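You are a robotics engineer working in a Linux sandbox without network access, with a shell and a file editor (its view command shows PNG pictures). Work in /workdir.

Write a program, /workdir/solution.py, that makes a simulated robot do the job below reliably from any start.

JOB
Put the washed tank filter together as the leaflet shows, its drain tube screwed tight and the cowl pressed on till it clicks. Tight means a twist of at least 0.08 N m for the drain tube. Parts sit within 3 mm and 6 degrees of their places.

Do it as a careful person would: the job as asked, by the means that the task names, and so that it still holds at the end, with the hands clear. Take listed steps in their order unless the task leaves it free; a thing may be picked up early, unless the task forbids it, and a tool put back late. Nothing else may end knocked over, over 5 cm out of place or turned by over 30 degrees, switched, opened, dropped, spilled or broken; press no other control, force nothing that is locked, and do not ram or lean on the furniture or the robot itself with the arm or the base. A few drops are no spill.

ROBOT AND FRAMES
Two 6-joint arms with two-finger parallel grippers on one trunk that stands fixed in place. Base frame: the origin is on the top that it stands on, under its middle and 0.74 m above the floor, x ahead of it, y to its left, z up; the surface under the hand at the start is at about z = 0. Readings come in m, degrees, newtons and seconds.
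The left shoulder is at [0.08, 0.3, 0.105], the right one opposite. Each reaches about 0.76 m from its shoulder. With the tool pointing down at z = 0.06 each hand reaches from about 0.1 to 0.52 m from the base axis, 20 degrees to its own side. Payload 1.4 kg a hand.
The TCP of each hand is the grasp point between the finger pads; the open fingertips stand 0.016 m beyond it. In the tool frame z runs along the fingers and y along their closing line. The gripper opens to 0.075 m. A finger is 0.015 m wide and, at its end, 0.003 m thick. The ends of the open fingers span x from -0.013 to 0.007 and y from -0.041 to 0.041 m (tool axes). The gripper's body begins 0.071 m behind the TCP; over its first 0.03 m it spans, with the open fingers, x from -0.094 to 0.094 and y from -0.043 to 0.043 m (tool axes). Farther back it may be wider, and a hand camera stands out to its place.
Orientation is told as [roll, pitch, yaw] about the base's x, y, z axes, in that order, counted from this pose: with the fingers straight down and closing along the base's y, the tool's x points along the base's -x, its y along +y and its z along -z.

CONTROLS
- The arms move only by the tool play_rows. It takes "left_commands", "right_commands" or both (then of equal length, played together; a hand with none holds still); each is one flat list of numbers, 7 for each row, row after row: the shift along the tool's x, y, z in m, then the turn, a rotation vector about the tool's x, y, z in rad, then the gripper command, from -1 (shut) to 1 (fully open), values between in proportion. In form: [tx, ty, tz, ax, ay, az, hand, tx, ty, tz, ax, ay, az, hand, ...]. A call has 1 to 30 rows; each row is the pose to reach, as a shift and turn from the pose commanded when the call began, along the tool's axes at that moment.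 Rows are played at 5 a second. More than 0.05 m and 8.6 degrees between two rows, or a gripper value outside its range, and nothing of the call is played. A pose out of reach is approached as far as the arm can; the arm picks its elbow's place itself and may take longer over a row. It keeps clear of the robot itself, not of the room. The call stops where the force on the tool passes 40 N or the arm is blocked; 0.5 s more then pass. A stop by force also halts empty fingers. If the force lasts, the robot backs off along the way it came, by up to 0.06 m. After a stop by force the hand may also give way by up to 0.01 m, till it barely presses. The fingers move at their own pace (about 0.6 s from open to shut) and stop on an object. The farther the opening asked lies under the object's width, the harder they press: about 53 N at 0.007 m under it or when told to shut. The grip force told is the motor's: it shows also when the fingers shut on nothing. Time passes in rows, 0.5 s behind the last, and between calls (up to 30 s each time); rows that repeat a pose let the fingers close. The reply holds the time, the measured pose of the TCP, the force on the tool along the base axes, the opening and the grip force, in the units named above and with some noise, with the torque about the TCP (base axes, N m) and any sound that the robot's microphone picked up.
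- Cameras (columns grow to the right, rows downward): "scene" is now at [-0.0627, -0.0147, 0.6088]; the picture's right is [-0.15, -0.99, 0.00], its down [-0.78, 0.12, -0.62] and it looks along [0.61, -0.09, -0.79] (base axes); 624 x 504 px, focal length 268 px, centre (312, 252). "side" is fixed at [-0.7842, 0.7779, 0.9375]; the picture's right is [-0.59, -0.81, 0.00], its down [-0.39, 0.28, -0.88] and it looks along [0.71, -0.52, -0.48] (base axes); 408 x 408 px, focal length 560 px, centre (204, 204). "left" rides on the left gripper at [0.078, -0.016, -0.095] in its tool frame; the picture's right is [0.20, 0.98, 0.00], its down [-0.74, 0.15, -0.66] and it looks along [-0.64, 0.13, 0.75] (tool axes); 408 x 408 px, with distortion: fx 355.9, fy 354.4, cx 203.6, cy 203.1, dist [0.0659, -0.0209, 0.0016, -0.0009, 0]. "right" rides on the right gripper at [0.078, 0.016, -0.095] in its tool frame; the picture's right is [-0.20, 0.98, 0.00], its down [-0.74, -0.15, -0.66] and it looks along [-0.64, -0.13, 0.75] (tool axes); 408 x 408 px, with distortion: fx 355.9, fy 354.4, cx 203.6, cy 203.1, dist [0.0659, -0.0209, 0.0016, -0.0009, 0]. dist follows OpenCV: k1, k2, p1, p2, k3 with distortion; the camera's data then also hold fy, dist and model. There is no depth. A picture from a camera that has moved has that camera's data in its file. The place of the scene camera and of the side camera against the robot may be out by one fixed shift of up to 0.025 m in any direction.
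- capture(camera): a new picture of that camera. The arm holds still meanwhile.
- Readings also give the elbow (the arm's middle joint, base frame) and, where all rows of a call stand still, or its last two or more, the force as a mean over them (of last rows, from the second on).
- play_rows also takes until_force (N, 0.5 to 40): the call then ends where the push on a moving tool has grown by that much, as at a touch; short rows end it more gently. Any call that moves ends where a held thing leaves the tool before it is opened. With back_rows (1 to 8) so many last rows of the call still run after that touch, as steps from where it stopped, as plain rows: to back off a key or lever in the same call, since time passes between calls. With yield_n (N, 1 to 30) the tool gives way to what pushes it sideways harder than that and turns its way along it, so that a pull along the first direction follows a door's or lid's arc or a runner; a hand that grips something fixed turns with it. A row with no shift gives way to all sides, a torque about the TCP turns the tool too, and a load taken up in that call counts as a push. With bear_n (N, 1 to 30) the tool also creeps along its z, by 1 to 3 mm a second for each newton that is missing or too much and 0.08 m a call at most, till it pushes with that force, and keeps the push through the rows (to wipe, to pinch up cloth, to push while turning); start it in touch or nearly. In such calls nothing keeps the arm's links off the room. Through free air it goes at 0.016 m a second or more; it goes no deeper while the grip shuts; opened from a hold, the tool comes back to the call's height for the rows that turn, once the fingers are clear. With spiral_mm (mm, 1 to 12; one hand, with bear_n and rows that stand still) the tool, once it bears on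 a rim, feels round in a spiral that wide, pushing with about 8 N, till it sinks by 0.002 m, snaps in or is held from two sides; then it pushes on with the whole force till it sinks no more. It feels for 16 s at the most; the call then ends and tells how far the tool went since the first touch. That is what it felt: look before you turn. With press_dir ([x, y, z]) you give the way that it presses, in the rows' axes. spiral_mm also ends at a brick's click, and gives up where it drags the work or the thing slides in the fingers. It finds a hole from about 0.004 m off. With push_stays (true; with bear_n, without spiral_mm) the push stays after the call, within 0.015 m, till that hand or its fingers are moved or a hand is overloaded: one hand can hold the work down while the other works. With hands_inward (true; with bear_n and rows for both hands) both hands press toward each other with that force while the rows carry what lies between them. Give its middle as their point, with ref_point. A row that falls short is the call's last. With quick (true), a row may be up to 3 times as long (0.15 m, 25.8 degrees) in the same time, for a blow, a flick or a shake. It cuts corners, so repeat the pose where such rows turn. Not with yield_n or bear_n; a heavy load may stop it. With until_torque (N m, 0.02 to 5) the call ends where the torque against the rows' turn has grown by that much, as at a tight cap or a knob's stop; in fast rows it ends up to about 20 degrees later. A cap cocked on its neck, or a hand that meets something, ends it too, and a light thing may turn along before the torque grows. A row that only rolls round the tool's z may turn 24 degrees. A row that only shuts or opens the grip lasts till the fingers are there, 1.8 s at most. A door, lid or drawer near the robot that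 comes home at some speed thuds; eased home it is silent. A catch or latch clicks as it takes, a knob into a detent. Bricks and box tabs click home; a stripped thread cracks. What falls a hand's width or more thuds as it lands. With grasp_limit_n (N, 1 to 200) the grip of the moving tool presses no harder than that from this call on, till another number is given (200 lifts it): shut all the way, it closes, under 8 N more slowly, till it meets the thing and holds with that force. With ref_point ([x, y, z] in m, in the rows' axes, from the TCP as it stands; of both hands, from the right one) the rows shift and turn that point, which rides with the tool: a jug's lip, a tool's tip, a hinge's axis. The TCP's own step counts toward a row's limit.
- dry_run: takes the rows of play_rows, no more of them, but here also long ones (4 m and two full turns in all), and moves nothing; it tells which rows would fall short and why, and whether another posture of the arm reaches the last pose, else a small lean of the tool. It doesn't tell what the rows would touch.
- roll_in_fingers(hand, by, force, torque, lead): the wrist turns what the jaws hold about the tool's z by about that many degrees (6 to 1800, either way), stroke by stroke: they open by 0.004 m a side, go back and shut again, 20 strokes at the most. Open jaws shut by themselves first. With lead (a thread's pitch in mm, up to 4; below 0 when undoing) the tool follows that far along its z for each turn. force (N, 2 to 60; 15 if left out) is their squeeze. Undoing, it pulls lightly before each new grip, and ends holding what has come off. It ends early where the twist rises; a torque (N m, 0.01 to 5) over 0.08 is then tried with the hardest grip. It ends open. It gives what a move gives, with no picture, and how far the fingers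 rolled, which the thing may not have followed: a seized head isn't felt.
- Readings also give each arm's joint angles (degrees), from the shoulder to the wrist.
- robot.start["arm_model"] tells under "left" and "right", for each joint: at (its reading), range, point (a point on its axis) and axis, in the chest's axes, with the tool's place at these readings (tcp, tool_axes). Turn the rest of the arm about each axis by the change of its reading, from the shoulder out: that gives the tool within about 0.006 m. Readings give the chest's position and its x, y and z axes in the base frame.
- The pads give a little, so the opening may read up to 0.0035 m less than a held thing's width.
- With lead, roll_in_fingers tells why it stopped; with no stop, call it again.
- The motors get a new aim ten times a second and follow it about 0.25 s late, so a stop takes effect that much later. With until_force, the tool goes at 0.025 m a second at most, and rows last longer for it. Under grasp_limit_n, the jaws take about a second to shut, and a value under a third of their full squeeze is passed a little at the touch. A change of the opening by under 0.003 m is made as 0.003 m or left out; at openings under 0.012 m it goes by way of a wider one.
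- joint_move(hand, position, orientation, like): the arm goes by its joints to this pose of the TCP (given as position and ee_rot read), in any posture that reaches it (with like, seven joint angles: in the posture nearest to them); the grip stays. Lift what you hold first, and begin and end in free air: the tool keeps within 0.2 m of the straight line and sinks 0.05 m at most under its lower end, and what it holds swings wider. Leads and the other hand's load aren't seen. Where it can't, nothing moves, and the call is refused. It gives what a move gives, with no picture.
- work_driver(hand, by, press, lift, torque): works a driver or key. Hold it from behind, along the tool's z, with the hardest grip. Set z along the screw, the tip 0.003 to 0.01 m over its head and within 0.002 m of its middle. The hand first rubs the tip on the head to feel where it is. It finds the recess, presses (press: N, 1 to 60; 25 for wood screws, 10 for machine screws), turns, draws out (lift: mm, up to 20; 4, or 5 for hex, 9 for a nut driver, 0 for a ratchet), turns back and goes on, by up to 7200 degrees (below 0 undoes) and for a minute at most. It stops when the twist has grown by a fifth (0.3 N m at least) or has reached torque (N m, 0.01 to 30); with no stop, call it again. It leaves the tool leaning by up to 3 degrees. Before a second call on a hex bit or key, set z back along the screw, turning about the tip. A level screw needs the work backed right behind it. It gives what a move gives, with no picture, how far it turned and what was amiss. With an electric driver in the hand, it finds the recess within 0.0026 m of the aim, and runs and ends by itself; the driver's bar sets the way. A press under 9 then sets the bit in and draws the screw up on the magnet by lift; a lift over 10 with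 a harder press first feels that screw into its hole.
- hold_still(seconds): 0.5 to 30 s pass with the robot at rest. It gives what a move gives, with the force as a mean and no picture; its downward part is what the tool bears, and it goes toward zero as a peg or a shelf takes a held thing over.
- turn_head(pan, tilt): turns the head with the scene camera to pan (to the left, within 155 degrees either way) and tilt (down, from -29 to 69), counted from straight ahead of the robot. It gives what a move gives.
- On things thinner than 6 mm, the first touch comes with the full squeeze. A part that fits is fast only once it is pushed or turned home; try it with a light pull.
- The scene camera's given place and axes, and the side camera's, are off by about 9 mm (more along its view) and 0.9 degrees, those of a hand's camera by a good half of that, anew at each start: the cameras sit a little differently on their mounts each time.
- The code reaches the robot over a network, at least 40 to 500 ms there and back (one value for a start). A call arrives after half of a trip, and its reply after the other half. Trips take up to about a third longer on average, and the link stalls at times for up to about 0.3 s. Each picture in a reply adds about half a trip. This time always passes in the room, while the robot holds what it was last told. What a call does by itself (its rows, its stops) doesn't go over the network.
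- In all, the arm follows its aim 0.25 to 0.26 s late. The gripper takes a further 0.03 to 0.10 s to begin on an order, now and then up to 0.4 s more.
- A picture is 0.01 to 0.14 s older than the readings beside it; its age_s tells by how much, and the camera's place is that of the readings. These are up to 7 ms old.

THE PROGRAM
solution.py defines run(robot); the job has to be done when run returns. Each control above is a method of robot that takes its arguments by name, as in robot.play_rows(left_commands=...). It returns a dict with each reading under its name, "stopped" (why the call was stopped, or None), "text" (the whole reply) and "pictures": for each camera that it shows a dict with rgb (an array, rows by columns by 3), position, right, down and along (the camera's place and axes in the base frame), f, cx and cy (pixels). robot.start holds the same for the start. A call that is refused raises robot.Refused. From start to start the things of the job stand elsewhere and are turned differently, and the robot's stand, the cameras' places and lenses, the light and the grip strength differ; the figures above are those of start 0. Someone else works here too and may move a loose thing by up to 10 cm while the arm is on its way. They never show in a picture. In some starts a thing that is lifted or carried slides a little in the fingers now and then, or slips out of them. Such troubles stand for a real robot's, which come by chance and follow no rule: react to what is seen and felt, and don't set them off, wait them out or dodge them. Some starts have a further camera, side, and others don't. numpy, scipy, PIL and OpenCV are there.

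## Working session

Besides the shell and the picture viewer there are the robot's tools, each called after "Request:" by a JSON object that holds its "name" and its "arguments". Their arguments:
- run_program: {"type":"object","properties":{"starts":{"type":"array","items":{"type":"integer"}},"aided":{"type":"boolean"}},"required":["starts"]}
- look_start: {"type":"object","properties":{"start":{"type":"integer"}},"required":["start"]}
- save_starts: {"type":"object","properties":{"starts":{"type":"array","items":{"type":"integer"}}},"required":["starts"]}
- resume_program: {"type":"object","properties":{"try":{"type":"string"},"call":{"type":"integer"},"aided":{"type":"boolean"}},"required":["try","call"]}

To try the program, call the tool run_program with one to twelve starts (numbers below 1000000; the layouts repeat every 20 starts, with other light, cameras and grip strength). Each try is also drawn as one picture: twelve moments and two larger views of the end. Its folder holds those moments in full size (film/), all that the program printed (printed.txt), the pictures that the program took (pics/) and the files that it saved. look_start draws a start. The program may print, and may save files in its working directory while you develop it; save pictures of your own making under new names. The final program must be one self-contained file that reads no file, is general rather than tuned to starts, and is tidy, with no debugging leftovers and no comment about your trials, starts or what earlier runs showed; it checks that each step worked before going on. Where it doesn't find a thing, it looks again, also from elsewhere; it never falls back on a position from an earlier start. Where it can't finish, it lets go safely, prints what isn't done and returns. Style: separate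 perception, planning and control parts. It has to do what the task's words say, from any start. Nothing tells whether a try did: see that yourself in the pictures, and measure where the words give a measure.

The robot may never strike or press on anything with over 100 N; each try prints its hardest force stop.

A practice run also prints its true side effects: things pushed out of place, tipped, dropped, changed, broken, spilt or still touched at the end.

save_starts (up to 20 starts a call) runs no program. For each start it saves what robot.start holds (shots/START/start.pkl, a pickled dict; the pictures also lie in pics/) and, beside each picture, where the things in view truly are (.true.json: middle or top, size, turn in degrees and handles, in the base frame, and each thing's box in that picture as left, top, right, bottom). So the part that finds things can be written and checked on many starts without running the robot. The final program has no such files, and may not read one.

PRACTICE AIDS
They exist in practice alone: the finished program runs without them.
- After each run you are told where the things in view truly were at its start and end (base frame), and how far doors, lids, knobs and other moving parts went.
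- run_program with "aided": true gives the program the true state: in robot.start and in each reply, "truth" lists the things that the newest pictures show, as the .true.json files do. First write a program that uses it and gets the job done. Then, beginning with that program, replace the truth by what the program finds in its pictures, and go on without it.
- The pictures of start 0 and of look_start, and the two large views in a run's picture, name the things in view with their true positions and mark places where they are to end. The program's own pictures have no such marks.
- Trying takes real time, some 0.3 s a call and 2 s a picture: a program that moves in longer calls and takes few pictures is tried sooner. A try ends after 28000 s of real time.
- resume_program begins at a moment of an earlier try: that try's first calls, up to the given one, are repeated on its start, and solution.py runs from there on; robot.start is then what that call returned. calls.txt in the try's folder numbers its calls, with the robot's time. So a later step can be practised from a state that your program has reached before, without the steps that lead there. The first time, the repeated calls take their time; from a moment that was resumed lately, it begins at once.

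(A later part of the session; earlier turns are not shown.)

```bash
cd /workdir && cat src/1_geometry.py src/2_models.py
```

```text
"""Puts the tank filter together: seal, mesh filter, crumb basket, drain tube, cowl.

Perception fits edge models of the parts to the pictures and keeps one joint estimate of
where the parts, the cameras and the hands truly are. Planning picks a hand, a grasp and a
clear path. Control moves the soft arms by that estimate. The job strings the steps together
and checks each of them.
"""
import contextlib
import copy
import itertools
import re
from collections import namedtuple

import cv2
import numpy as np
from scipy.spatial.transform import Rotation

MM = 1e-3
DEG = np.pi / 180
HANDS = ("left", "right")
UP = np.array([0.0, 0.0, 1.0])
FINGERS_DOWN = np.diag([-1.0, 1.0, -1.0])
FINGERTIP = 16.6 * MM
FULL_GAP = 75 * MM


class StepFailed(Exception):
    """A step could not be done; the text says why."""


class ThingLost(Exception):
    """A thing can't be found anywhere."""


def other_hand(hand):
    return HANDS[1 - HANDS.index(hand)]


# ======================================================================================
# Geometry
# ======================================================================================

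def turn(rotvec):
    return Rotation.from_rotvec(rotvec).as_matrix()


def turn_of(matrix):
    return Rotation.from_matrix(matrix).as_rotvec()


def about(axis, angle):
    """Rotations about one coordinate axis, for one angle or an array of them."""
    angle = np.asarray(angle, float)
    i, j = (axis + 1) % 3, (axis + 2) % 3
    out = np.zeros(angle.shape + (3, 3))
    out[..., axis, axis] = 1
    out[..., i, i] = out[..., j, j] = np.cos(angle)
    out[..., j, i] = np.sin(angle)
    out[..., i, j] = -np.sin(angle)
    return out


def pose(position=(0, 0, 0), rotation=np.eye(3)):
    position, rotation = np.asarray(position, float), np.asarray(rotation, float)
    out = np.zeros(np.broadcast_shapes(position.shape[:-1], rotation.shape[:-2]) + (4, 4))
    out[..., :3, :3], out[..., :3, 3], out[..., 3, 3] = rotation, position, 1
    return out


def spun(angle):
    return pose(rotation=about(2, angle))


def inverse(frame):
    return np.linalg.inv(frame)


def apply(frame, points):
    points = np.asarray(points, float)
    moved = points @ np.swapaxes(frame[..., :3, :3], -1, -2)
    return moved + (frame[..., None, :3, 3] if points.ndim > 1 else frame[..., :3, 3])


def nudged(frame, change):
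    """A frame shifted, and turned about its own origin, along its parent's axes."""
    return pose(frame[..., :3, 3] + change[..., :3], turn(change[..., 3:]) @ frame[..., :3, :3])


def difference(frame, reference):
    """The change that nudges the reference onto the frame."""
    swing = turn_of(frame[..., :3, :3] @ np.swapaxes(reference[..., :3, :3], -1, -2))
    return np.concatenate([frame[..., :3, 3] - reference[..., :3, 3], swing], -1)


def shifted(frame, shift):
    return pose(frame[..., :3, 3] + shift, frame[..., :3, :3])


def raised(frame, height):
    return shifted(frame, UP * height)


def between(start, end, shares):
    return nudged(start, np.multiply.outer(shares, difference(end, start)))


def unit(vectors):
    return vectors / (np.linalg.norm(vectors, axis=-1, keepdims=True) + 1e-12)


def swing_onto(source, target):
    """The smallest rotation that takes one direction onto another."""
    normal = np.cross(source, target)
    return turn(unit(normal) * np.arctan2(np.linalg.norm(normal), source @ target))


def unspun(frame, like):
    """The frame of a round thing, spun about its own axis to be as near to another frame as can be."""
    return pose(frame[:3, 3], swing_onto(like[:3, 2], frame[:3, 2]) @ like[:3, :3])


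def lean_of(frame):
    return np.arccos(np.clip(frame[2, 2], -1, 1))


def spread(shift, swing, axes=np.eye(3)):
    """The covariance of a frame from its doubts (mm and degrees) along three axes."""
    root = np.kron(np.eye(2), axes) * np.r_[np.ones(3) * shift * MM, np.ones(3) * swing * DEG]
    return root @ root.T


class Kinematics:
    """Closed-form kinematics of one arm; both arms use the right arm's signs for their joints."""

    STIFFNESS = np.array([78, 78, 78, 20, 20, 20])

    def __init__(self, start, hand):
        model, used = start["arm_model"][hand], [0, 1, 3, 4, 5, 6]
        points = np.array(model["point"])[used] + start["chest position"]
        axes = unit(np.array(model["axis"])[used])
        at = np.radians(model["at"])[used]
        frame, rest = np.eye(4), []
        for point, axis, angle in zip(points, axes, np.radians([0, 0, 90, 90, 90, 0]) - at):
            rest.append(apply(frame, point))
            rotation = turn(axis * angle)
            frame = frame @ pose(point - rotation @ point, rotation)
        tcp = apply(frame, np.add(model["tcp"], start["chest position"]))
        wrist = np.array([rest[5][0], rest[5][1], rest[4][2]])
        forearm = rest[3] - rest[2]
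        self.base = np.array([rest[0][0], rest[0][1], rest[1][2]])
        self.offset = rest[1][0] - rest[0][0]
        self.upper = rest[2][2] - rest[1][2]
        self.fore = np.hypot(forearm[0], forearm[2])
        self.crook = np.arctan2(forearm[2], forearm[0])
        self.link = rest[3][2] - wrist[2]
        self.tool = FINGERS_DOWN @ (tcp - wrist)
        self.limits = np.radians(model["range"])[used]
        self.limits[0] = np.sort(self.limits[0] * np.sign(axes[0, 2]))
        self.limits[4] -= np.pi / 2

    def skeleton(self, joints):
        """Shoulder, elbow, forearm end and wrist."""
        joints = np.asarray(joints)
        pitch = np.cumsum(joints[..., 1:4], -1) - [0, self.crook, 0]
        lengths = [self.upper, self.fore, self.link]
        lead = np.zeros(joints.shape[:-1] + (1,))
        out = self.offset + np.concatenate([lead, np.cumsum(np.sin(pitch) * lengths, -1)], -1)
        high = np.concatenate([lead, np.cumsum(np.cos(pitch) * lengths, -1)], -1)
        return self.base + np.stack([out * np.cos(joints[..., :1]), out * np.sin(joints[..., :1]), high], -1)

    def forward(self, joints):
        joints = np.asarray(joints)
        rotation = (about(2, joints[..., 0]) @ about(1, joints[..., 1:4].sum(-1) - np.pi) @ FINGERS_DOWN
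                    @ about(0, joints[..., 4]) @ about(2, joints[..., 5]))
        return pose(self.skeleton(joints)[..., 3, :] + rotation @ self.tool, rotation)

    def solve(self, frames):
        """Joint angles for tool poses, and how far (rad) they stay from the arm's limits."""
        rotation = frames[..., :3, :3]
        wrist = frames[..., :3, 3] - rotation @ self.tool - self.base
        yaw = np.arctan2(wrist[..., 1], wrist[..., 0])
        behind = np.abs(yaw) > 125 * DEG
        yaw = np.where(behind, yaw - np.pi * np.sign(yaw), yaw)
        local = about(2, -yaw) @ rotation
        pitch = np.arctan2(local[..., 0, 2], local[..., 2, 2])
        pitch = np.where(pitch < -np.pi / 6, pitch + 2 * np.pi, pitch)
        side = -np.arcsin(np.clip(local[..., 1, 2], -1, 1))
        roll = np.arctan2(local[..., 1, 0], local[..., 1, 1])
        out = np.hypot(wrist[..., 0], wrist[..., 1]) * np.where(behind, -1, 1)
        out = out - self.offset - self.link * np.sin(pitch)
        high = wrist[..., 2] - self.link * np.cos(pitch)
        cosine = (out ** 2 + high ** 2 - self.upper ** 2 - self.fore ** 2) / (2 * self.upper * self.fore)
        bend = np.arccos(np.clip(cosine, -1, 1))
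        shoulder = np.arctan2(out, high) - np.arctan2(self.fore * np.sin(bend), self.upper + self.fore * np.cos(bend))
        elbow = bend + self.crook
        joints = np.stack([yaw, shoulder, elbow, pitch - shoulder - elbow, side, roll], -1)
        return joints, np.where(np.abs(cosine) < 1, self.margin(joints), -1.0)

    def loaded(self, joints, force):
        """The aims with which the soft arm bears down with this force where it is held at rows of joint angles."""
        tips = self.forward(joints[:, None] + 1e-6 * np.eye(7, 6, -1))[..., 2, :] @ [0, 0, FINGERTIP, 1]
        return joints - force * (tips[:, 1:] - tips[:, :1]) / 1e-6 / self.STIFFNESS

    def margin(self, joints):
        free = np.minimum(joints - self.limits[:, 0], self.limits[:, 1] - joints).min(-1)
        return np.minimum(free, joints[..., 2] - self.crook - 10 * DEG)


# ======================================================================================
# Models of the parts and of the robot's body (sizes in mm)
# ======================================================================================

PLAIN, RED, YELLOW, BLUE, BLACK, GREY, STEEL = range(7)


class Outline(namedtuple("Outline", "points along outward rim tint")):
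    """Points on a model's edges; rim marks those on its silhouette."""

    @classmethod
    def of(cls, points, along, outward, rim, tint):
        count = len(points)
        return cls(points, np.broadcast_to(along, (count, 3)), np.broadcast_to(outward, (count, 3)),
                   np.broadcast_to(rim, count), np.full(count, tint))

    @classmethod
    def joined(cls, outlines):
        return cls(*map(np.concatenate, zip(*outlines)))

    def take(self, which):
        return Outline(*(field[which] for field in self))

    def thinned(self, most):
        return self.take(slice(None, None, len(self.points) // most + 1))


def box_distance(beyond):
    """Signed distance from a box, given how far points lie beyond each pair of its faces."""
    return np.sqrt(sum(np.maximum(b, 0) ** 2 for b in beyond)) + np.minimum(np.maximum.reduce(beyond), 0)


class Turned:
    """A body of revolution: corners (radius, height) counter-clockwise; faint ones leave no clear edge from above."""

    def __init__(self, corners, tint=PLAIN, faint=(), at=(0, 0, 0)):
        self.corners, self.tint, self.faint, self.at = np.array(corners) * MM, tint, faint, np.array(at) * MM
        self.sides = np.roll(self.corners, -1, 0) - self.corners
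        self.normals = unit(self.sides[:, ::-1] * [1, -1])
        self.drums = [(max(r, r + dr), z, z + dz) for (r, z), (dr, dz) in zip(self.corners, self.sides) if dz > 0]

    def moved_to(self, point):
        twin = copy.copy(self)
        twin.at = point
        return twin

    def skin(self):
        """Points on the outside."""
        ring = about(2, np.arange(12) * 30 * DEG)[:, :, 0]
        return self.at + np.concatenate([ring * r + UP * z for r, low, high in self.drums
                                         for z in np.linspace(low, high, int((high - low) / 0.02) + 2)])

    def distance(self, points):
        points = points - self.at
        radius, height = np.hypot(points[..., 0], points[..., 1]), points[..., 2]
        return np.minimum.reduce([box_distance([radius - r, np.maximum(low - height, height - high)])
                                  for r, low, high in self.drums])

    def hides(self, eye, points):
        """Which points lie behind the body as seen from the eye."""
        rays, eye = points - eye, eye - self.at
        a, b, c = rays[:, 0] ** 2 + rays[:, 1] ** 2, rays[:, :2] @ eye[:2], eye[:2] @ eye[:2]
        hidden = np.zeros(len(rays), bool)
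        for (r, z), (dr, dz) in zip(self.corners, self.sides):
            if dz == 0:
                t = (z - eye[2]) / (rays[:, 2] + 1e-12)
                radius = np.sqrt(np.abs(a * t * t + 2 * b * t + c))
                hidden |= (t > 0) & (t < 0.995) & ((radius - r) * (radius - r - dr) < 0)
                continue
            slope, level = dr / dz * rays[:, 2], r + dr / dz * (eye[2] - z)
            square, half = a - slope ** 2 + 1e-15, b - level * slope
            gap = half ** 2 - square * (c - level ** 2)
            for sign in (-1, 1):
                t = (sign * np.sqrt(np.abs(gap)) - half) / square
                share = (eye[2] + t * rays[:, 2] - z) / dz
                hidden |= (gap > 0) & (t > 0) & (t < 0.995) & (share >= 0) & (share <= 1)
        return hidden

    def outline(self, eye, step):
        eye, pieces = eye - self.at, []
        for i, (r, z) in enumerate(self.corners):
            before, after = self.normals[i - 1], self.normals[i]
            if r > 0 and (i not in self.faint or eye[2] < z == 0):
                spokes = about(2, np.linspace(0, 2 * np.pi, max(12, int(2 * np.pi * r / step)), endpoint=False))
                points = spokes @ [r, 0, z]
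                faces = [spokes @ [n[0], 0, n[1]] for n in (before, after)]
                first, second = (((eye - points) * face).sum(1) > 0 for face in faces)
                convex = before[0] * after[1] > before[1] * after[0]
                ring = Outline.of(points + self.at, spokes[:, :, 1], unit(sum(faces)), first != second, self.tint)
                pieces.append(ring.take(first | second if convex else first & second))
            count = int(np.linalg.norm(self.sides[i]) / step)
            cosine = (after[0] * r - after[1] * (eye[2] - z)) / (after[0] * np.hypot(*eye[:2]) + 1e-12)
            if after[0] > 0.3 and count and abs(cosine) < 1:
                flank = [r, z] + np.outer((np.arange(count) + 0.5) / count, self.sides[i])
                for spoke in about(2, np.arctan2(eye[1], eye[0]) + np.arccos(cosine) * np.array([-1, 1])):
                    plane = spoke[:, ::2].T
                    pieces.append(Outline.of(flank @ plane + self.at, unit(self.sides[i]) @ plane,
                                             after @ plane, True, self.tint))
        return Outline.joined(pieces)


class Slab:
    """A square plate: corners (half width, height) of its edge, from the bottom up."""

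    def __init__(self, corners, tint=PLAIN):
        self.corners, self.tint = np.array(corners) * MM, tint
        self.half, self.top = self.corners.max(0)

    def distance(self, points):
        return box_distance([np.abs(points[..., 0]) - self.half, np.abs(points[..., 1]) - self.half,
                             points[..., 2] - self.top])

    def borders(self):
        """The corners of four strips that hold the plate's edges."""
        strip = np.array([*itertools.product((self.half - 7 * MM, self.half), (-self.half, self.half), (0, self.top))])
        return apply(spun(np.arange(4) * 90 * DEG), strip)

    def hides(self, eye, points):
        return np.zeros(len(points), bool)

    def outline(self, eye, step):
        pieces, run = [], np.arange(5 * MM - self.half, self.half - 5 * MM, 1.5 * step)
        for side in about(2, np.arange(4) * 90 * DEG):
            rise = np.arctan2(eye[2] - self.corners[:, 1], eye @ side[:, 0] - self.corners[:, 0])
            half, height = self.corners[rise.argmax()]
            outward = side @ [np.sin(rise.max()), 0, -np.cos(rise.max())]
            pieces.append(Outline.of(side @ [half, 0, height] + np.outer(run, side[:, 1]), side[:, 1],
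                                     outward, True, self.tint))
        return Outline.joined(pieces)


class Fingers:
    """The silhouette of the open fingers in their own hand's camera, in the tool frame."""

    CORNERS = np.array([[6.1, 24.4, -52], [5.8, 7.5, -10.9], [5.6, 2.7, 16.8], [5, 0, 16.4],
                        [-5.4, 0, 16.4], [-18.1, 0, 2.35], [-53.7, 2.5, -37]]) * MM
    OUTWARD = unit(np.array([[1, 1, 0], [1, 1, 0], [1, 0, 1], [0, -1, 1], [-1, -1, 1], [-1, -1, 1]]))

    def __init__(self, gap):
        self.gap = gap

    def hides(self, eye, points):
        return np.zeros(len(points), bool)

    def outline(self, eye, step):
        pieces = []
        for mirror in np.array([[1, 1, 1], [1, -1, 1]]):
            corners = (self.CORNERS + [0, self.gap / 2, 0]) * mirror
            for start, side, outward in zip(corners, np.diff(corners, axis=0), self.OUTWARD * mirror):
                count = int(np.linalg.norm(side) / step) + 1
                points = start + np.outer((np.arange(count) + 0.5) / count, side)
                pieces.append(Outline.of(points, unit(side), outward, True, BLACK))
        return Outline.joined(pieces)


class Thing:
    """A rigid thing made of shapes."""

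    def __init__(self, *shapes):
        self.shapes = shapes

    def distance(self, points):
        return np.minimum.reduce([shape.distance(points) for shape in self.shapes])

    def hides(self, eye, points):
        return np.logical_or.reduce([shape.hides(eye, points) for shape in self.shapes])

    def outline(self, eye, step):
        """The edges that the thing does not hide itself."""
        outline = Outline.joined([shape.outline(eye, step) for shape in self.shapes])
        return outline.take(~self.hides(eye, outline.points + 0.1 * MM * outline.outward))


class Part(Thing):
    """A round loose part; its frame lies in the middle of its bottom face."""

    def __init__(self, shape, lying_slope):
        super().__init__(shape)
        self.radius, self.height = shape.corners.max(0)
        self.skin, self.lying_slope = shape.skin(), lying_slope * DEG
        self.other_end = pose(UP * self.height, about(0, np.pi))


PARTS = {
    "seal": Part(Turned([(17, 0), (29, 0), (29, 10), (17, 10)], RED), 0),
    "basket": Part(Turned([(11, 0), (24.3, 0), (24.3, 41), (29, 41), (29, 51), (22.6, 51), (20.7, 49.4),
                           (20.7, 3), (11, 3)], YELLOW, faint=(0, 2, 7)), 6.5),
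    "cowl": Part(Turned([(10, 0), (17, 0), (17, 19.7), (11.1, 26), (0, 26), (0, 12), (10, 12)], BLACK, faint=(6,)), 0),
    "mesh": Part(Turned([(25.4, 0), (29, 0), (29, 70), (25.4, 70)], STEEL, faint=(0,)), 0),
    "tube": Part(Turned([(0, 0), (10, 0), (10, 95), (15, 99.1), (15, 127), (9.8, 127), (9.8, 137.7), (8.5, 138.45),
                         (7.6, 138.45), (0, 138.45)], GREY, faint=(2, 5, 7)), 2.9),
}
ALIKE_AT_BOTH_ENDS = ("seal", "mesh")
BOARD = Slab([(99.5, 0), (99.8, 1.6), (100, 7), (98.5, 8.2)], BLUE)
HOLDER = Turned([(11.5, 8), (16, 8), (16, 28), (11.5, 28)], faint=(0, 1), at=(58, 62, 0))
PLATE = Slab([(64.5, 0), (65, 1), (65, 9), (64, 10)])
WALL = Turned([(30.7, 10), (36, 10), (36, 28), (32.1, 28), (30.7, 25.5)], faint=(0,))
BOSS = Turned([(10.6, 10), (15.7, 10), (15.7, 28), (11.8, 28), (10.6, 26.3)], YELLOW, faint=(0,))
SLABS = {"board": BOARD, "sump": PLATE}
THINGS = {"board": Thing(BOARD, HOLDER), "sump": Thing(PLATE, WALL, BOSS), **PARTS}

# How a part can come to rest on the stack: its foot's height in its place, that on the rim above, and its greatest lean there.
STACK_RESTS = {"seal": (10, 28, 30), "mesh": (20, 28, 12), "basket": (50, 91, 30), "tube": (14, 54, 30), "cowl": (140, 153, 20)}

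CAMERA_MOUNTS = {"left": pose([0.078, -0.016, -0.0945], turn([-0.5989, -0.4883, 1.3038])),
                 "right": pose([0.078, 0.016, -0.0945], turn([-0.5147, -0.6318, 1.6902]))}
TABLE_MIDDLE, TABLE_SPAN = np.array([0.32, 0, 0]), np.array([0.31, 0.5, 0])
HEAD_POST = np.array([[0, 0, 0.03], [-0.02, 0, 0.2], [-0.05, 0, 0.4], [-0.07, 0, 0.6]])


def gripper_blocks(hand, gap):
    """The gripper as convex blocks of 8 corners in the tool frame: the fingers', then the body's and the camera's."""
    def block(*sections):
        return [[x, y, z] for z, xs, ys in sections for x in xs for y in ys]

    finger = [(16.6, -5.4, 2.8), (2.4, -18.1, 5.2), (-10.9, -31, 7.5), (-37, -58, 18.2), (-50, -94, 26), (-65, -94, 29)]
    inner, side = gap / 2 / MM, np.sign(CAMERA_MOUNTS[hand][1, 3])
    fingers = [block(*[(z, (far, 6), (sign * inner, sign * (inner + thick))) for z, far, thick in pair])
               for sign in (-1, 1) for pair in zip(finger, finger[1:])]
    body = [block((-64, (-94, 7), (-52, 52)), (-100, (-94, 7), (-52, 52))),
            block((-100, (-76, -12), (-32, 32)), (-150, (-76, -12), (-32, 32))),
            block((-105, (-12, 70), (0, side * 30)), (-125, (-12, 70), (0, side * 30))),
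            block((-89, (70, 104), (0, side * 36)), (-123, (70, 104), (0, side * 36)))]
    return np.array(fingers) * MM, np.array(body) * MM


def arm_balls(arm, joints):
    """Middles and radii of balls that cover an arm from its foot to its wrist."""
    bones = arm.skeleton(joints)
    foot = np.broadcast_to(arm.base * [1, 1, 0.3], bones[..., :1, :].shape)
    shares = np.linspace(0, 1, 5, endpoint=False)[:, None]
    links = [bones[..., i, None, :] * (1 - shares) + bones[..., i + 1, None, :] * shares for i in (0, 1)]
    radii = np.r_[55, 55, 45, 42, 42, 45, 55, 45, 40, 40, 40, 45, 45] * MM
    return np.concatenate([foot, *links, bones[..., 2:, :]], -2), radii
```

```bash
cd /workdir && sed -n 1,400p src/3_perception.py
```

```text
# ======================================================================================
# Perception: fitting a model to a picture
# ======================================================================================

def ramp(values, low, high):
    return np.clip((values - low) / (high - low), 0, 1)


def sample(image, pixels):
    """Interpolated image values at an array of pixels with two leading axes; zero outside."""
    return cv2.remap(image, np.ascontiguousarray(pixels, np.float32), None, cv2.INTER_LINEAR)


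class Picture:
    """One camera picture with its lens, its colour classes and the directions of its edges."""

    def __init__(self, camera, data):
        self.camera = camera
        axes = Rotation.from_matrix(np.column_stack([data["right"], data["down"], data["along"]]))
        self.told = pose(data["position"], axes.as_matrix())
        self.focal = np.array([data["f"], data.get("fy", data["f"])])
        self.centre = np.array([data["cx"], data["cy"]])
        self.lens = list(data.get("dist", [0] * 5))
        self.rgb = cv2.GaussianBlur(self._balanced(np.asarray(data["rgb"], np.float32)), (0, 0), 0.6)
        self.size = np.array(self.rgb.shape[1::-1])
        self.tints = self._tints()
        self.grain = self._grain()
        self.robot_parts = []

    @staticmethod
    def _balanced(rgb):
        """The picture scaled so that the pale table and paper come out neutral, at 1."""
        pixels = rgb[::4, ::4].reshape(-1, 3)
        pale = pixels[pixels.min(1) >= np.percentile(pixels.min(1), 85)]
        white = np.median(pale, 0)
        return rgb / np.clip(white, max(0.75 * white.max(), 110), None)

    def _tints(self):
        red, green, blue = np.moveaxis(self.rgb, -1, 0)
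        light = self.rgb.max(-1)
        scale = light + 0.08
        chroma = light - self.rgb.min(-1)
        cool = (blue - red) / scale
        dusky = ramp(cool, -0.18, 0.02) * ramp(light, 0.9, 0.7)
        return {RED: ramp((red - green) / (light + 0.02), 0.25, 0.45) * ramp((green - blue) / scale, 0.25, 0.15),
                YELLOW: ramp((np.minimum(red, green) - blue) / scale, 0.18, 0.36),
                BLUE: ramp(cool, 0.3, 0.55),
                BLACK: ramp(light, 0.5, 0.3) * ramp(chroma, 0.22, 0.12),
                GREY: ramp(chroma / scale, 0.55, 0.35) * np.maximum(dusky, ramp(cool, 0.03, 0.08)),
                STEEL: ramp(cool, -0.4, -0.2)}

    def _grain(self):
        """Per pixel the cosine and sine of twice the edge's normal, shrunk where the edge is weak."""
        shade = np.sqrt(self.rgb + 0.02)
        dx, dy = (cv2.Scharr(shade, cv2.CV_32F, *order) / 32 for order in ((1, 0), (0, 1)))
        xx, yy, xy = (dx * dx).sum(-1), (dy * dy).sum(-1), (dx * dy).sum(-1)
        return np.dstack([xx - yy, 2 * xy]) / (xx + yy + 0.012 ** 2)[..., None]

    def changes_since(self, earlier):
        """A mask of where the picture differs from an earlier one of the same view."""
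        contrast = cv2.GaussianBlur(np.abs(self.rgb - earlier.rgb).max(-1), (0, 0), 1.5)
        return self.free() * cv2.dilate((contrast > 0.08).astype(np.float32), np.ones((3, 3)))

    def project(self, points):
        """Pixels of points in the camera's frame; those behind it land far outside."""
        depth = np.maximum(points[..., 2], 1 * MM)
        x, y = points[..., 0] / depth, points[..., 1] / depth
        k1, k2, p1, p2, k3 = self.lens
        square = np.minimum(x * x + y * y, 1.5)
        gain = 1 + square * (k1 + square * (k2 + square * k3))
        bent = [x * gain + p2 * square + np.clip(2 * x * (p1 * y + p2 * x), -0.1, 0.1),
                y * gain + p1 * square + np.clip(2 * y * (p1 * y + p2 * x), -0.1, 0.1)]
        return np.stack(bent, -1) * self.focal + self.centre

    def draw(self, outline, frames):
        """Pixels of an outline at one or many poses, and its outward normals there."""
        pixels = self.project(apply(frames, outline.points))
        along = unit(self.project(apply(frames, outline.points + 0.1 * MM * outline.along)) - pixels)
        normals = along[..., ::-1] * [1, -1]
        outward = self.project(apply(frames, outline.points + 0.1 * MM * outline.outward)) - pixels
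        return pixels, np.where((normals * outward).sum(-1, keepdims=True) < 0, -normals, normals)

    def cover(self, image, points, grow):
        """Blanks the convex hull of points (camera frame) in an image, grown by some pixels."""
        points = points[points[:, 2] > 10 * MM]
        if len(points) > 2:
            hull = cv2.convexHull(np.clip(self.project(points), -5000, 5000).round().astype(np.int32))
            cv2.fillConvexPoly(image, hull, 0)
            cv2.polylines(image, [hull], True, 0, 2 * grow)

    def free(self, depth=np.inf):
        """A mask that leaves out those of the robot's parts that begin nearer than a depth."""
        mask = np.ones(self.rgb.shape[:2], np.float32)
        for points, grow in self.robot_parts:
            if points[:, 2].min() < depth:
                self.cover(mask, points, grow)
        return mask

    def tint_at(self, outline, pixels, blur=0):
        """For pixels of shape (many, points, 2): how much each has the colour of its outline point."""
        values = np.zeros(pixels.shape[:2], np.float32)
        for tint in set(outline.tint) - {PLAIN}:
            image = cv2.GaussianBlur(self.tints[tint], (0, 0), blur) if blur else self.tints[tint]
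            values[:, outline.tint == tint] = sample(image, pixels[:, outline.tint == tint])
        return values

    def agreement(self, pixels, normals, blur=0):
        """How well the picture's edges run across the normals, from -1 to 1."""
        grain = sample(cv2.GaussianBlur(self.grain, (0, 0), blur) if blur else self.grain, pixels)
        x, y = normals[..., 0], normals[..., 1]
        return grain[..., 0] * (x * x - y * y) + grain[..., 1] * 2 * x * y

    def rate(self, outline, frames, blur, free):
        """A rough score for many poses of an outline, forgiving of errors of about blur pixels."""
        pixels, normals = self.draw(outline, frames)
        probe = normals * (1 + blur)
        inside, outside = (self.tint_at(outline, pixels + side * probe, blur / 2) for side in (-1, 1))
        colour = outline.rim * (inside - 0.7 * outside)
        return (((1 + blur / 2) * self.agreement(pixels, normals, blur) + colour) * sample(free, pixels)).mean(1)

    def edges(self, outline, pixels, normals, reach):
        """The likeliest edge within reach of each pixel: its offset along the normal, and a weight."""
        offsets = np.arange(-reach - 1, reach + 1.1, 0.5)
        line = pixels + offsets[:, None, None] * normals
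        beside = normals[:, ::-1] * [1.2, -1.2]
        colours = sum(sample(self.rgb, line + side * beside) for side in (-1, 0, 1)) / 3
        strength = np.linalg.norm(colours[2:] - colours[:-2], axis=-1)
        tints = np.pad(self.tint_at(outline, line), ((2, 2), (0, 0)), "edge")
        fall = np.clip(tints[:-6] - tints[6:], 0, 1) * outline.rim
        before, middle, after = strength[:-2], strength[1:-1], strength[2:]
        offsets = offsets[2:-2, None]
        merit = ((middle >= before) & (middle > after) & (middle > 0.02)) * np.sqrt(middle) * (0.3 + fall[1:-1])
        merit = merit * np.exp(-0.5 * (offsets / (0.6 * reach)) ** 2)
        best = merit.argmax(0), np.arange(len(pixels))
        exact = offsets + 0.25 * (before - after) / np.minimum(before - 2 * middle + after, -1e-9)
        weight = (merit[best] > 0) * np.minimum(middle[best] / 0.08, 1)
        return np.where(weight > 0, exact[best], 0), weight * np.where(fall[1:-1][best] > 0.3, 1, min(1, 3 / reach) ** 2)


Sighting = namedtuple("Sighting", "frame root pull quality count surprise")


class Matcher:
    """Fits one thing to one picture; all frames are in the camera's frame, others may hide the thing."""

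    FEWEST_POINTS = 14
    DRAWS = np.r_[np.zeros((1, 6)), np.random.default_rng(0).standard_normal((2000, 6)) * 1.4]

    def __init__(self, picture, thing, others, free):
        self.picture, self.thing, self.others, self.free = picture, thing, others, free
        self.pixels_apart = 4 if picture.camera in HANDS else 2

    def outline(self, frame, others=()):
        eye = inverse(frame)[:3, 3]
        outline = self.thing.outline(eye, self.pixels_apart * np.linalg.norm(eye) / self.picture.focal[0])
        for other, place in others:
            inside = inverse(place)
            points = apply(inside @ frame, outline.points + 0.1 * MM * outline.outward)
            outline = outline.take(~other.hides(inside[:3, 3], points))
        return outline

    def in_view(self, outline, frame):
        pixels = self.picture.project(apply(frame, outline.points))
        framed = ((pixels > 4) & (pixels < self.picture.size - 5)).all(1)
        return outline.take(framed & (sample(self.free, pixels[None])[0] > 0.99) if framed.any() else framed)

    def slopes(self, outline, frame, normals):
        """How far each outline point moves along its normal (pixels) as the frame is nudged."""
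        points = apply(frame, outline.points)
        moved = self.picture.project(points + 1e-6 * np.eye(3)[:, None]) - self.picture.project(points)
        push = (moved * normals).sum(-1).T / 1e-6
        return np.c_[push, np.cross(points - frame[:3, 3], push)]

    def refine(self, frame, expected, cov, reach):
        """Pulls the outline onto the nearest edges. The seventh unknown is how much silhouettes bloom."""
        prior = np.pad(np.linalg.inv(cov), (0, 1))
        prior[6, 6] = 0.3 ** -2
        reaches = [r for r in (24, 16, 10, 7, 4.5) if r <= reach] + [3, 2.5, 2, 2]
        for count, reach in enumerate(reaches):
            if count % 3 == 0:
                outline = self.in_view(self.outline(frame, self.others), frame)
                if len(outline.points) < self.FEWEST_POINTS:
                    return None
            pixels, normals = self.picture.draw(outline, frame)
            offsets, weights = self.picture.edges(outline, pixels, normals, reach)
            slopes = np.c_[self.slopes(outline, frame, normals), outline.rim]
            weights = weights / (reach / 4) ** 2 / max(2, len(offsets) / 60)
            drawn_back = prior @ np.r_[difference(expected, frame), 0]
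            step = np.zeros(7)
            for width in (reach / 2, reach / 3, reach / 4):
                weighted = slopes.T * weights / (1 + ((offsets - slopes @ step) / width) ** 2) ** 2
                step = np.linalg.solve(weighted @ slopes + prior, weighted @ offsets + drawn_back)
            fitted, frame = frame, nudged(frame, step[:6])
        root, pull = self._evidence(weighted @ slopes + np.diag([0] * 6 + [prior[6, 6]]), weighted @ offsets)
        change = difference(frame, expected)
        return Sighting(frame, root, pull - root @ difference(frame, fitted), self.quality(outline, frame),
                        len(offsets), change @ prior[:6, :6] @ change)

    @staticmethod
    def _evidence(information, gradient):
        """The fit as six unit-noise equations root @ change = pull, none surer than the models are true."""
        share = information[:6, 6] / information[6, 6]
        gradient = gradient[:6] - share * gradient[6]
        information = information[:6, :6] - np.outer(share, information[6, :6])
        floor = np.r_[0.12 * MM, 0.12 * MM, 0.3 * MM, np.full(3, 0.15 * DEG)]
        values, vectors = np.linalg.eigh(information * np.outer(floor, floor))
        values = np.maximum(values, 1e-9)
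        root = (vectors * np.sqrt(values / (1 + values))).T / floor
        return root, vectors.T @ (gradient * floor) / np.sqrt(values * (1 + values))

    def quality(self, outline, frame):
        """Near 1 where the picture has an edge right on all the outline and the right colour inside it.

        Edges that fall on one line count once, and those of one direction can't make up for those across it.
        """
        pixels, normals = self.picture.draw(outline, frame[None])
        offsets, weights = self.picture.edges(outline, pixels[0], normals[0], 2)
        hits = np.maximum(self.picture.agreement(pixels, normals)[0], 0) * (weights > 0) / (1 + offsets ** 4)
        tinted = outline.rim & (outline.tint != PLAIN)
        wrong = 1 - self.picture.tint_at(outline, pixels - 2 * normals)[0, tinted]
        crowding = np.exp(-(((pixels - pixels[0, :, None]) / self.pixels_apart) ** 2).sum(-1)).sum(1)
        directions = normals[0, :, :, None] * normals[0, :, None] + 0.25 * np.eye(2)
        shares = (0.5 + outline.rim) / crowding
        found, wanted = (np.linalg.det(np.tensordot(each, directions, 1)) for each in (shares * hits, shares))
        return np.sqrt(abs(found) / wanted) * ramp(wrong.sum() / (outline.rim.sum() + 10), 0.9, 0.4)

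    def quality_at(self, frame):
        outline = self.in_view(self.outline(frame, self.others), frame)
        return self.quality(outline, frame) if len(outline.points) >= self.FEWEST_POINTS else 0

    def track(self, expected, cov):
        """The best fit near an expected pose, or None where too little of the thing is in view."""
        cov = cov + spread(0.1, 0.05)
        outline = self.outline(expected, self.others)
        shown = self.in_view(outline, expected)
        if len(shown.points) < self.FEWEST_POINTS:
            return None
        slopes = self.slopes(shown, expected, self.picture.draw(shown, expected)[1])
        doubt = np.sqrt(((slopes @ cov) * slopes).sum(1).mean())
        if len(shown.points) < min(10 * doubt, 50):
            return None
        starts, reach = [expected], 3
        if doubt > 1:
            blur = np.clip(doubt / 6, 1, 4)
            draws = self.DRAWS[:int(100 * min(doubt, 20))]
            frames = nudged(expected, draws @ np.linalg.cholesky(cov).T)
            scores = self.picture.rate(outline.thinned(150), frames, blur, self.free)
            starts, reach = self.leaders(frames, scores * (1 - 0.004 * (draws ** 2).sum(1)), 3), min(2 * doubt, 5 * blur)
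        return max(filter(None, (self.refine(start, expected, cov, reach) for start in starts)), key=self.merit, default=None)

    def search(self, frames, spacing, within):
        """The likeliest few of many poses that lie about spacing apart, by the edges within a mask."""
        pixels = self.picture.project(frames[:, :3, 3])
        frames = frames[((pixels > -20) & (pixels < self.picture.size + 20)).all(1)]
        if not len(frames):
            return []
        eyes = -np.einsum("nji,nj->ni", frames[:, :3, :3], frames[:, :3, 3])
        if isinstance(self.thing, Part):
            spin = about(2, np.arctan2(eyes[:, 1], eyes[:, 0]))
            frames, eyes = frames @ pose(rotation=spin), np.einsum("nji,nj->ni", spin, eyes)
        blur, free = max(1, spacing / 2 * self.picture.focal[0] / np.median(frames[:, 2, 3])), self.free * within
        aspects, scores = np.round(unit(eyes) * 4) @ [1, 10, 100], np.zeros(len(frames))
        for aspect in np.unique(aspects):
            alike = np.flatnonzero(aspects == aspect)
            outline = self.outline(frames[alike[len(alike) // 2]])
            for most, share in ((16, 0.1), (90, 1)):
                for batch in np.array_split(alike, len(alike) // 5000 + 1):
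                    scores[batch] = self.picture.rate(outline.thinned(most), frames[batch], blur, free)
                alike = alike[np.argsort(-scores[alike])]
                scores[alike[int(share * len(alike)) + 1:]] = -1
                alike = alike[:int(share * len(alike)) + 1]
        return self.leaders(frames, scores, 10, max(4, 3 * blur))

    def leaders(self, frames, scores, count, separation=4):
        """The best scoring poses that lie some pixels apart in the picture."""
        frames, chosen = frames[np.argsort(-scores)[:100 * count]], []
        marks = self.picture.project(apply(frames, [[0, 0, 0], [0, 0, 0.04]]))
        while len(frames) and len(chosen) < count:
            chosen.append(frames[0])
            apart = np.abs(marks - marks[0]).max((1, 2)) > separation
            frames, marks = frames[apart], marks[apart]
        return chosen

    def shows_enough(self, sighting, stance):
        """Whether a fit rests on so much of the outline that it isn't just some edge, as a flank easily is."""
        share = 0.5 if stance in ("lying", "leaning") else 0.38
        return sighting.count > share * len(self.outline(sighting.frame, self.others).points)

    @staticmethod
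    def merit(sighting):
        return sighting.quality * sighting.count ** 0.25 * (1 - 0.004 * sighting.surprise)


# ======================================================================================
# Perception: one estimate of the arms' errors, the cameras' mounts and the things' places
# ======================================================================================

class Filter:
    """An iterated Kalman filter over named blocks. A frame_of maps rows of states to frames."""

    def __init__(self):
        self.mean, self.cov, self.blocks = np.zeros(0), np.zeros((0, 0)), {}

    def put(self, name, mean, cov):
        if name not in self.blocks:
            self.blocks[name] = slice(len(self.mean), len(self.mean) + len(mean))
            self.mean, self.cov = np.pad(self.mean, (0, len(mean))), np.pad(self.cov, (0, len(mean)))
        block = self.blocks[name]
        self.cov[block, :] = self.cov[:, block] = 0
        self.mean[block], self.cov[block, block] = mean, cov

    def get(self, name, states=None):
        return (self.mean if states is None else states)[..., self.blocks[name]]

    def loosen(self, name, cov):
        self.cov[self.blocks[name], self.blocks[name]] += cov

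    def rewrite(self, name, mean, slope):
        """Replaces a block by a function of the state with this value and slope."""
        change = np.eye(len(self.mean))
        change[self.blocks[name]] = slope
        self.mean[self.blocks[name]], self.cov = mean, change @ self.cov @ change.T

    def fade(self, name, keep, sigma):
        block = self.blocks[name]
        self.rewrite(name, keep * self.mean[block], keep[:, None] * np.eye(len(self.mean))[block])
        self.loosen(name, np.diag((1 - keep ** 2) * sigma ** 2))

    def linearise(self, frame_of, mean=None):
        size = len(self.mean)
        frames = frame_of((self.mean if mean is None else mean) + 1e-6 * np.eye(size + 1, size, -1))
        return frames[0], difference(frames[1:], frames[0]).T / 1e-6

    def predict(self, frame_of):
        frame, slope = self.linearise(frame_of)
        return frame, slope @ self.cov @ slope.T

    def absorb(self, frame_of, sighting):
        mean = self.mean
        for _ in range(3):
            frame, slope = self.linearise(frame_of, mean)
            slope = sighting.root @ slope
            gain = np.linalg.solve(slope @ self.cov @ slope.T + np.eye(6), slope @ self.cov).T
            miss = sighting.pull - sighting.root @ difference(frame, sighting.frame)
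            mean = self.mean + gain @ (miss + slope @ (mean - self.mean))
        rest = np.eye(len(mean)) - gain @ slope
        self.mean, self.cov = mean, rest @ self.cov @ rest.T + gain @ gain.T


def read_pose(reply, hand):
    rotation = Rotation.from_euler("xyz", reply[hand + "_ee_rot"], degrees=True).as_matrix()
    return pose(reply[hand + "_position"], rotation @ FINGERS_DOWN)


class World:
    """Where the hands, the cameras and the things truly are, as far as readings and pictures tell.

    Each known thing has a carrier that it moves with: a hand, the sump, or None for the table.
    """

    PLAY = np.array([0.12, 0.1, 0.12, 0.15, 0.15, 0.15]) * DEG
    SAG = np.array([2.7, 3, 4]) * DEG

    def __init__(self, start):
        self.filter = Filter()
        self.arms = {hand: Kinematics(start, hand) for hand in HANDS}
        self.joints = {hand: self.arms[hand].solve(read_pose(start, hand))[0] for hand in HANDS}
        self.gaps, self.carriers, self.anchors, self.last_seen = {}, {}, {}, {}
        self.filter.put("scene", np.zeros(6), spread(18, 1.0))
        for hand in HANDS:
            self.filter.put((hand, "offset"), np.zeros(6), np.eye(6) * (2.2 * DEG) ** 2)
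            self.filter.put((hand, "sag"), self.SAG, np.eye(3) * (3 * DEG) ** 2)
            self.filter.put((hand, "play"), np.zeros(6), np.diag(self.PLAY ** 2))
            self.filter.put((hand, "mount"), np.zeros(6), spread([3, 3, 7], 0.4, CAMERA_MOUNTS[hand][:3, :3]))
        self.read(start)

    def read(self, reply):
        """Takes in the readings; what was known of a joint's play fades as it moves."""
        for hand in HANDS:
            joints = self.arms[hand].solve(read_pose(reply, hand))[0]
            moved = joints - self.joints[hand]
            self.filter.fade((hand, "play"), np.exp(-np.abs(moved) / (4 * DEG)), self.PLAY)
            self.filter.loosen((hand, "offset"), np.eye(6) * np.linalg.norm(moved) * (0.1 * DEG) ** 2)
            self.joints[hand], self.gaps[hand] = joints, reply[hand + "_finger_gap"]

    def joint_error(self, hand, joints, states=None):
        """True minus read joint angles: fixed offsets, play, and sag for each metre that the hand overhangs a joint."""
        bones = self.arms[hand].skeleton(joints)
        levers = (bones[3, :2] - bones[:3, :2]) @ [np.cos(joints[0]), np.sin(joints[0])] - [0.25, 0.2, 0.02]
        error = self.filter.get((hand, "offset"), states) + self.filter.get((hand, "play"), states)
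        error[..., 1:4] += self.filter.get((hand, "sag"), states) * levers
        return error

    def true_joints(self, hand, states=None):
        return self.joints[hand] + self.joint_error(hand, self.joints[hand], states)

    def solve(self, hand, frames):
        """True joint angles for tool poses, and how far (rad) their readings stay from the arm's limits."""
```

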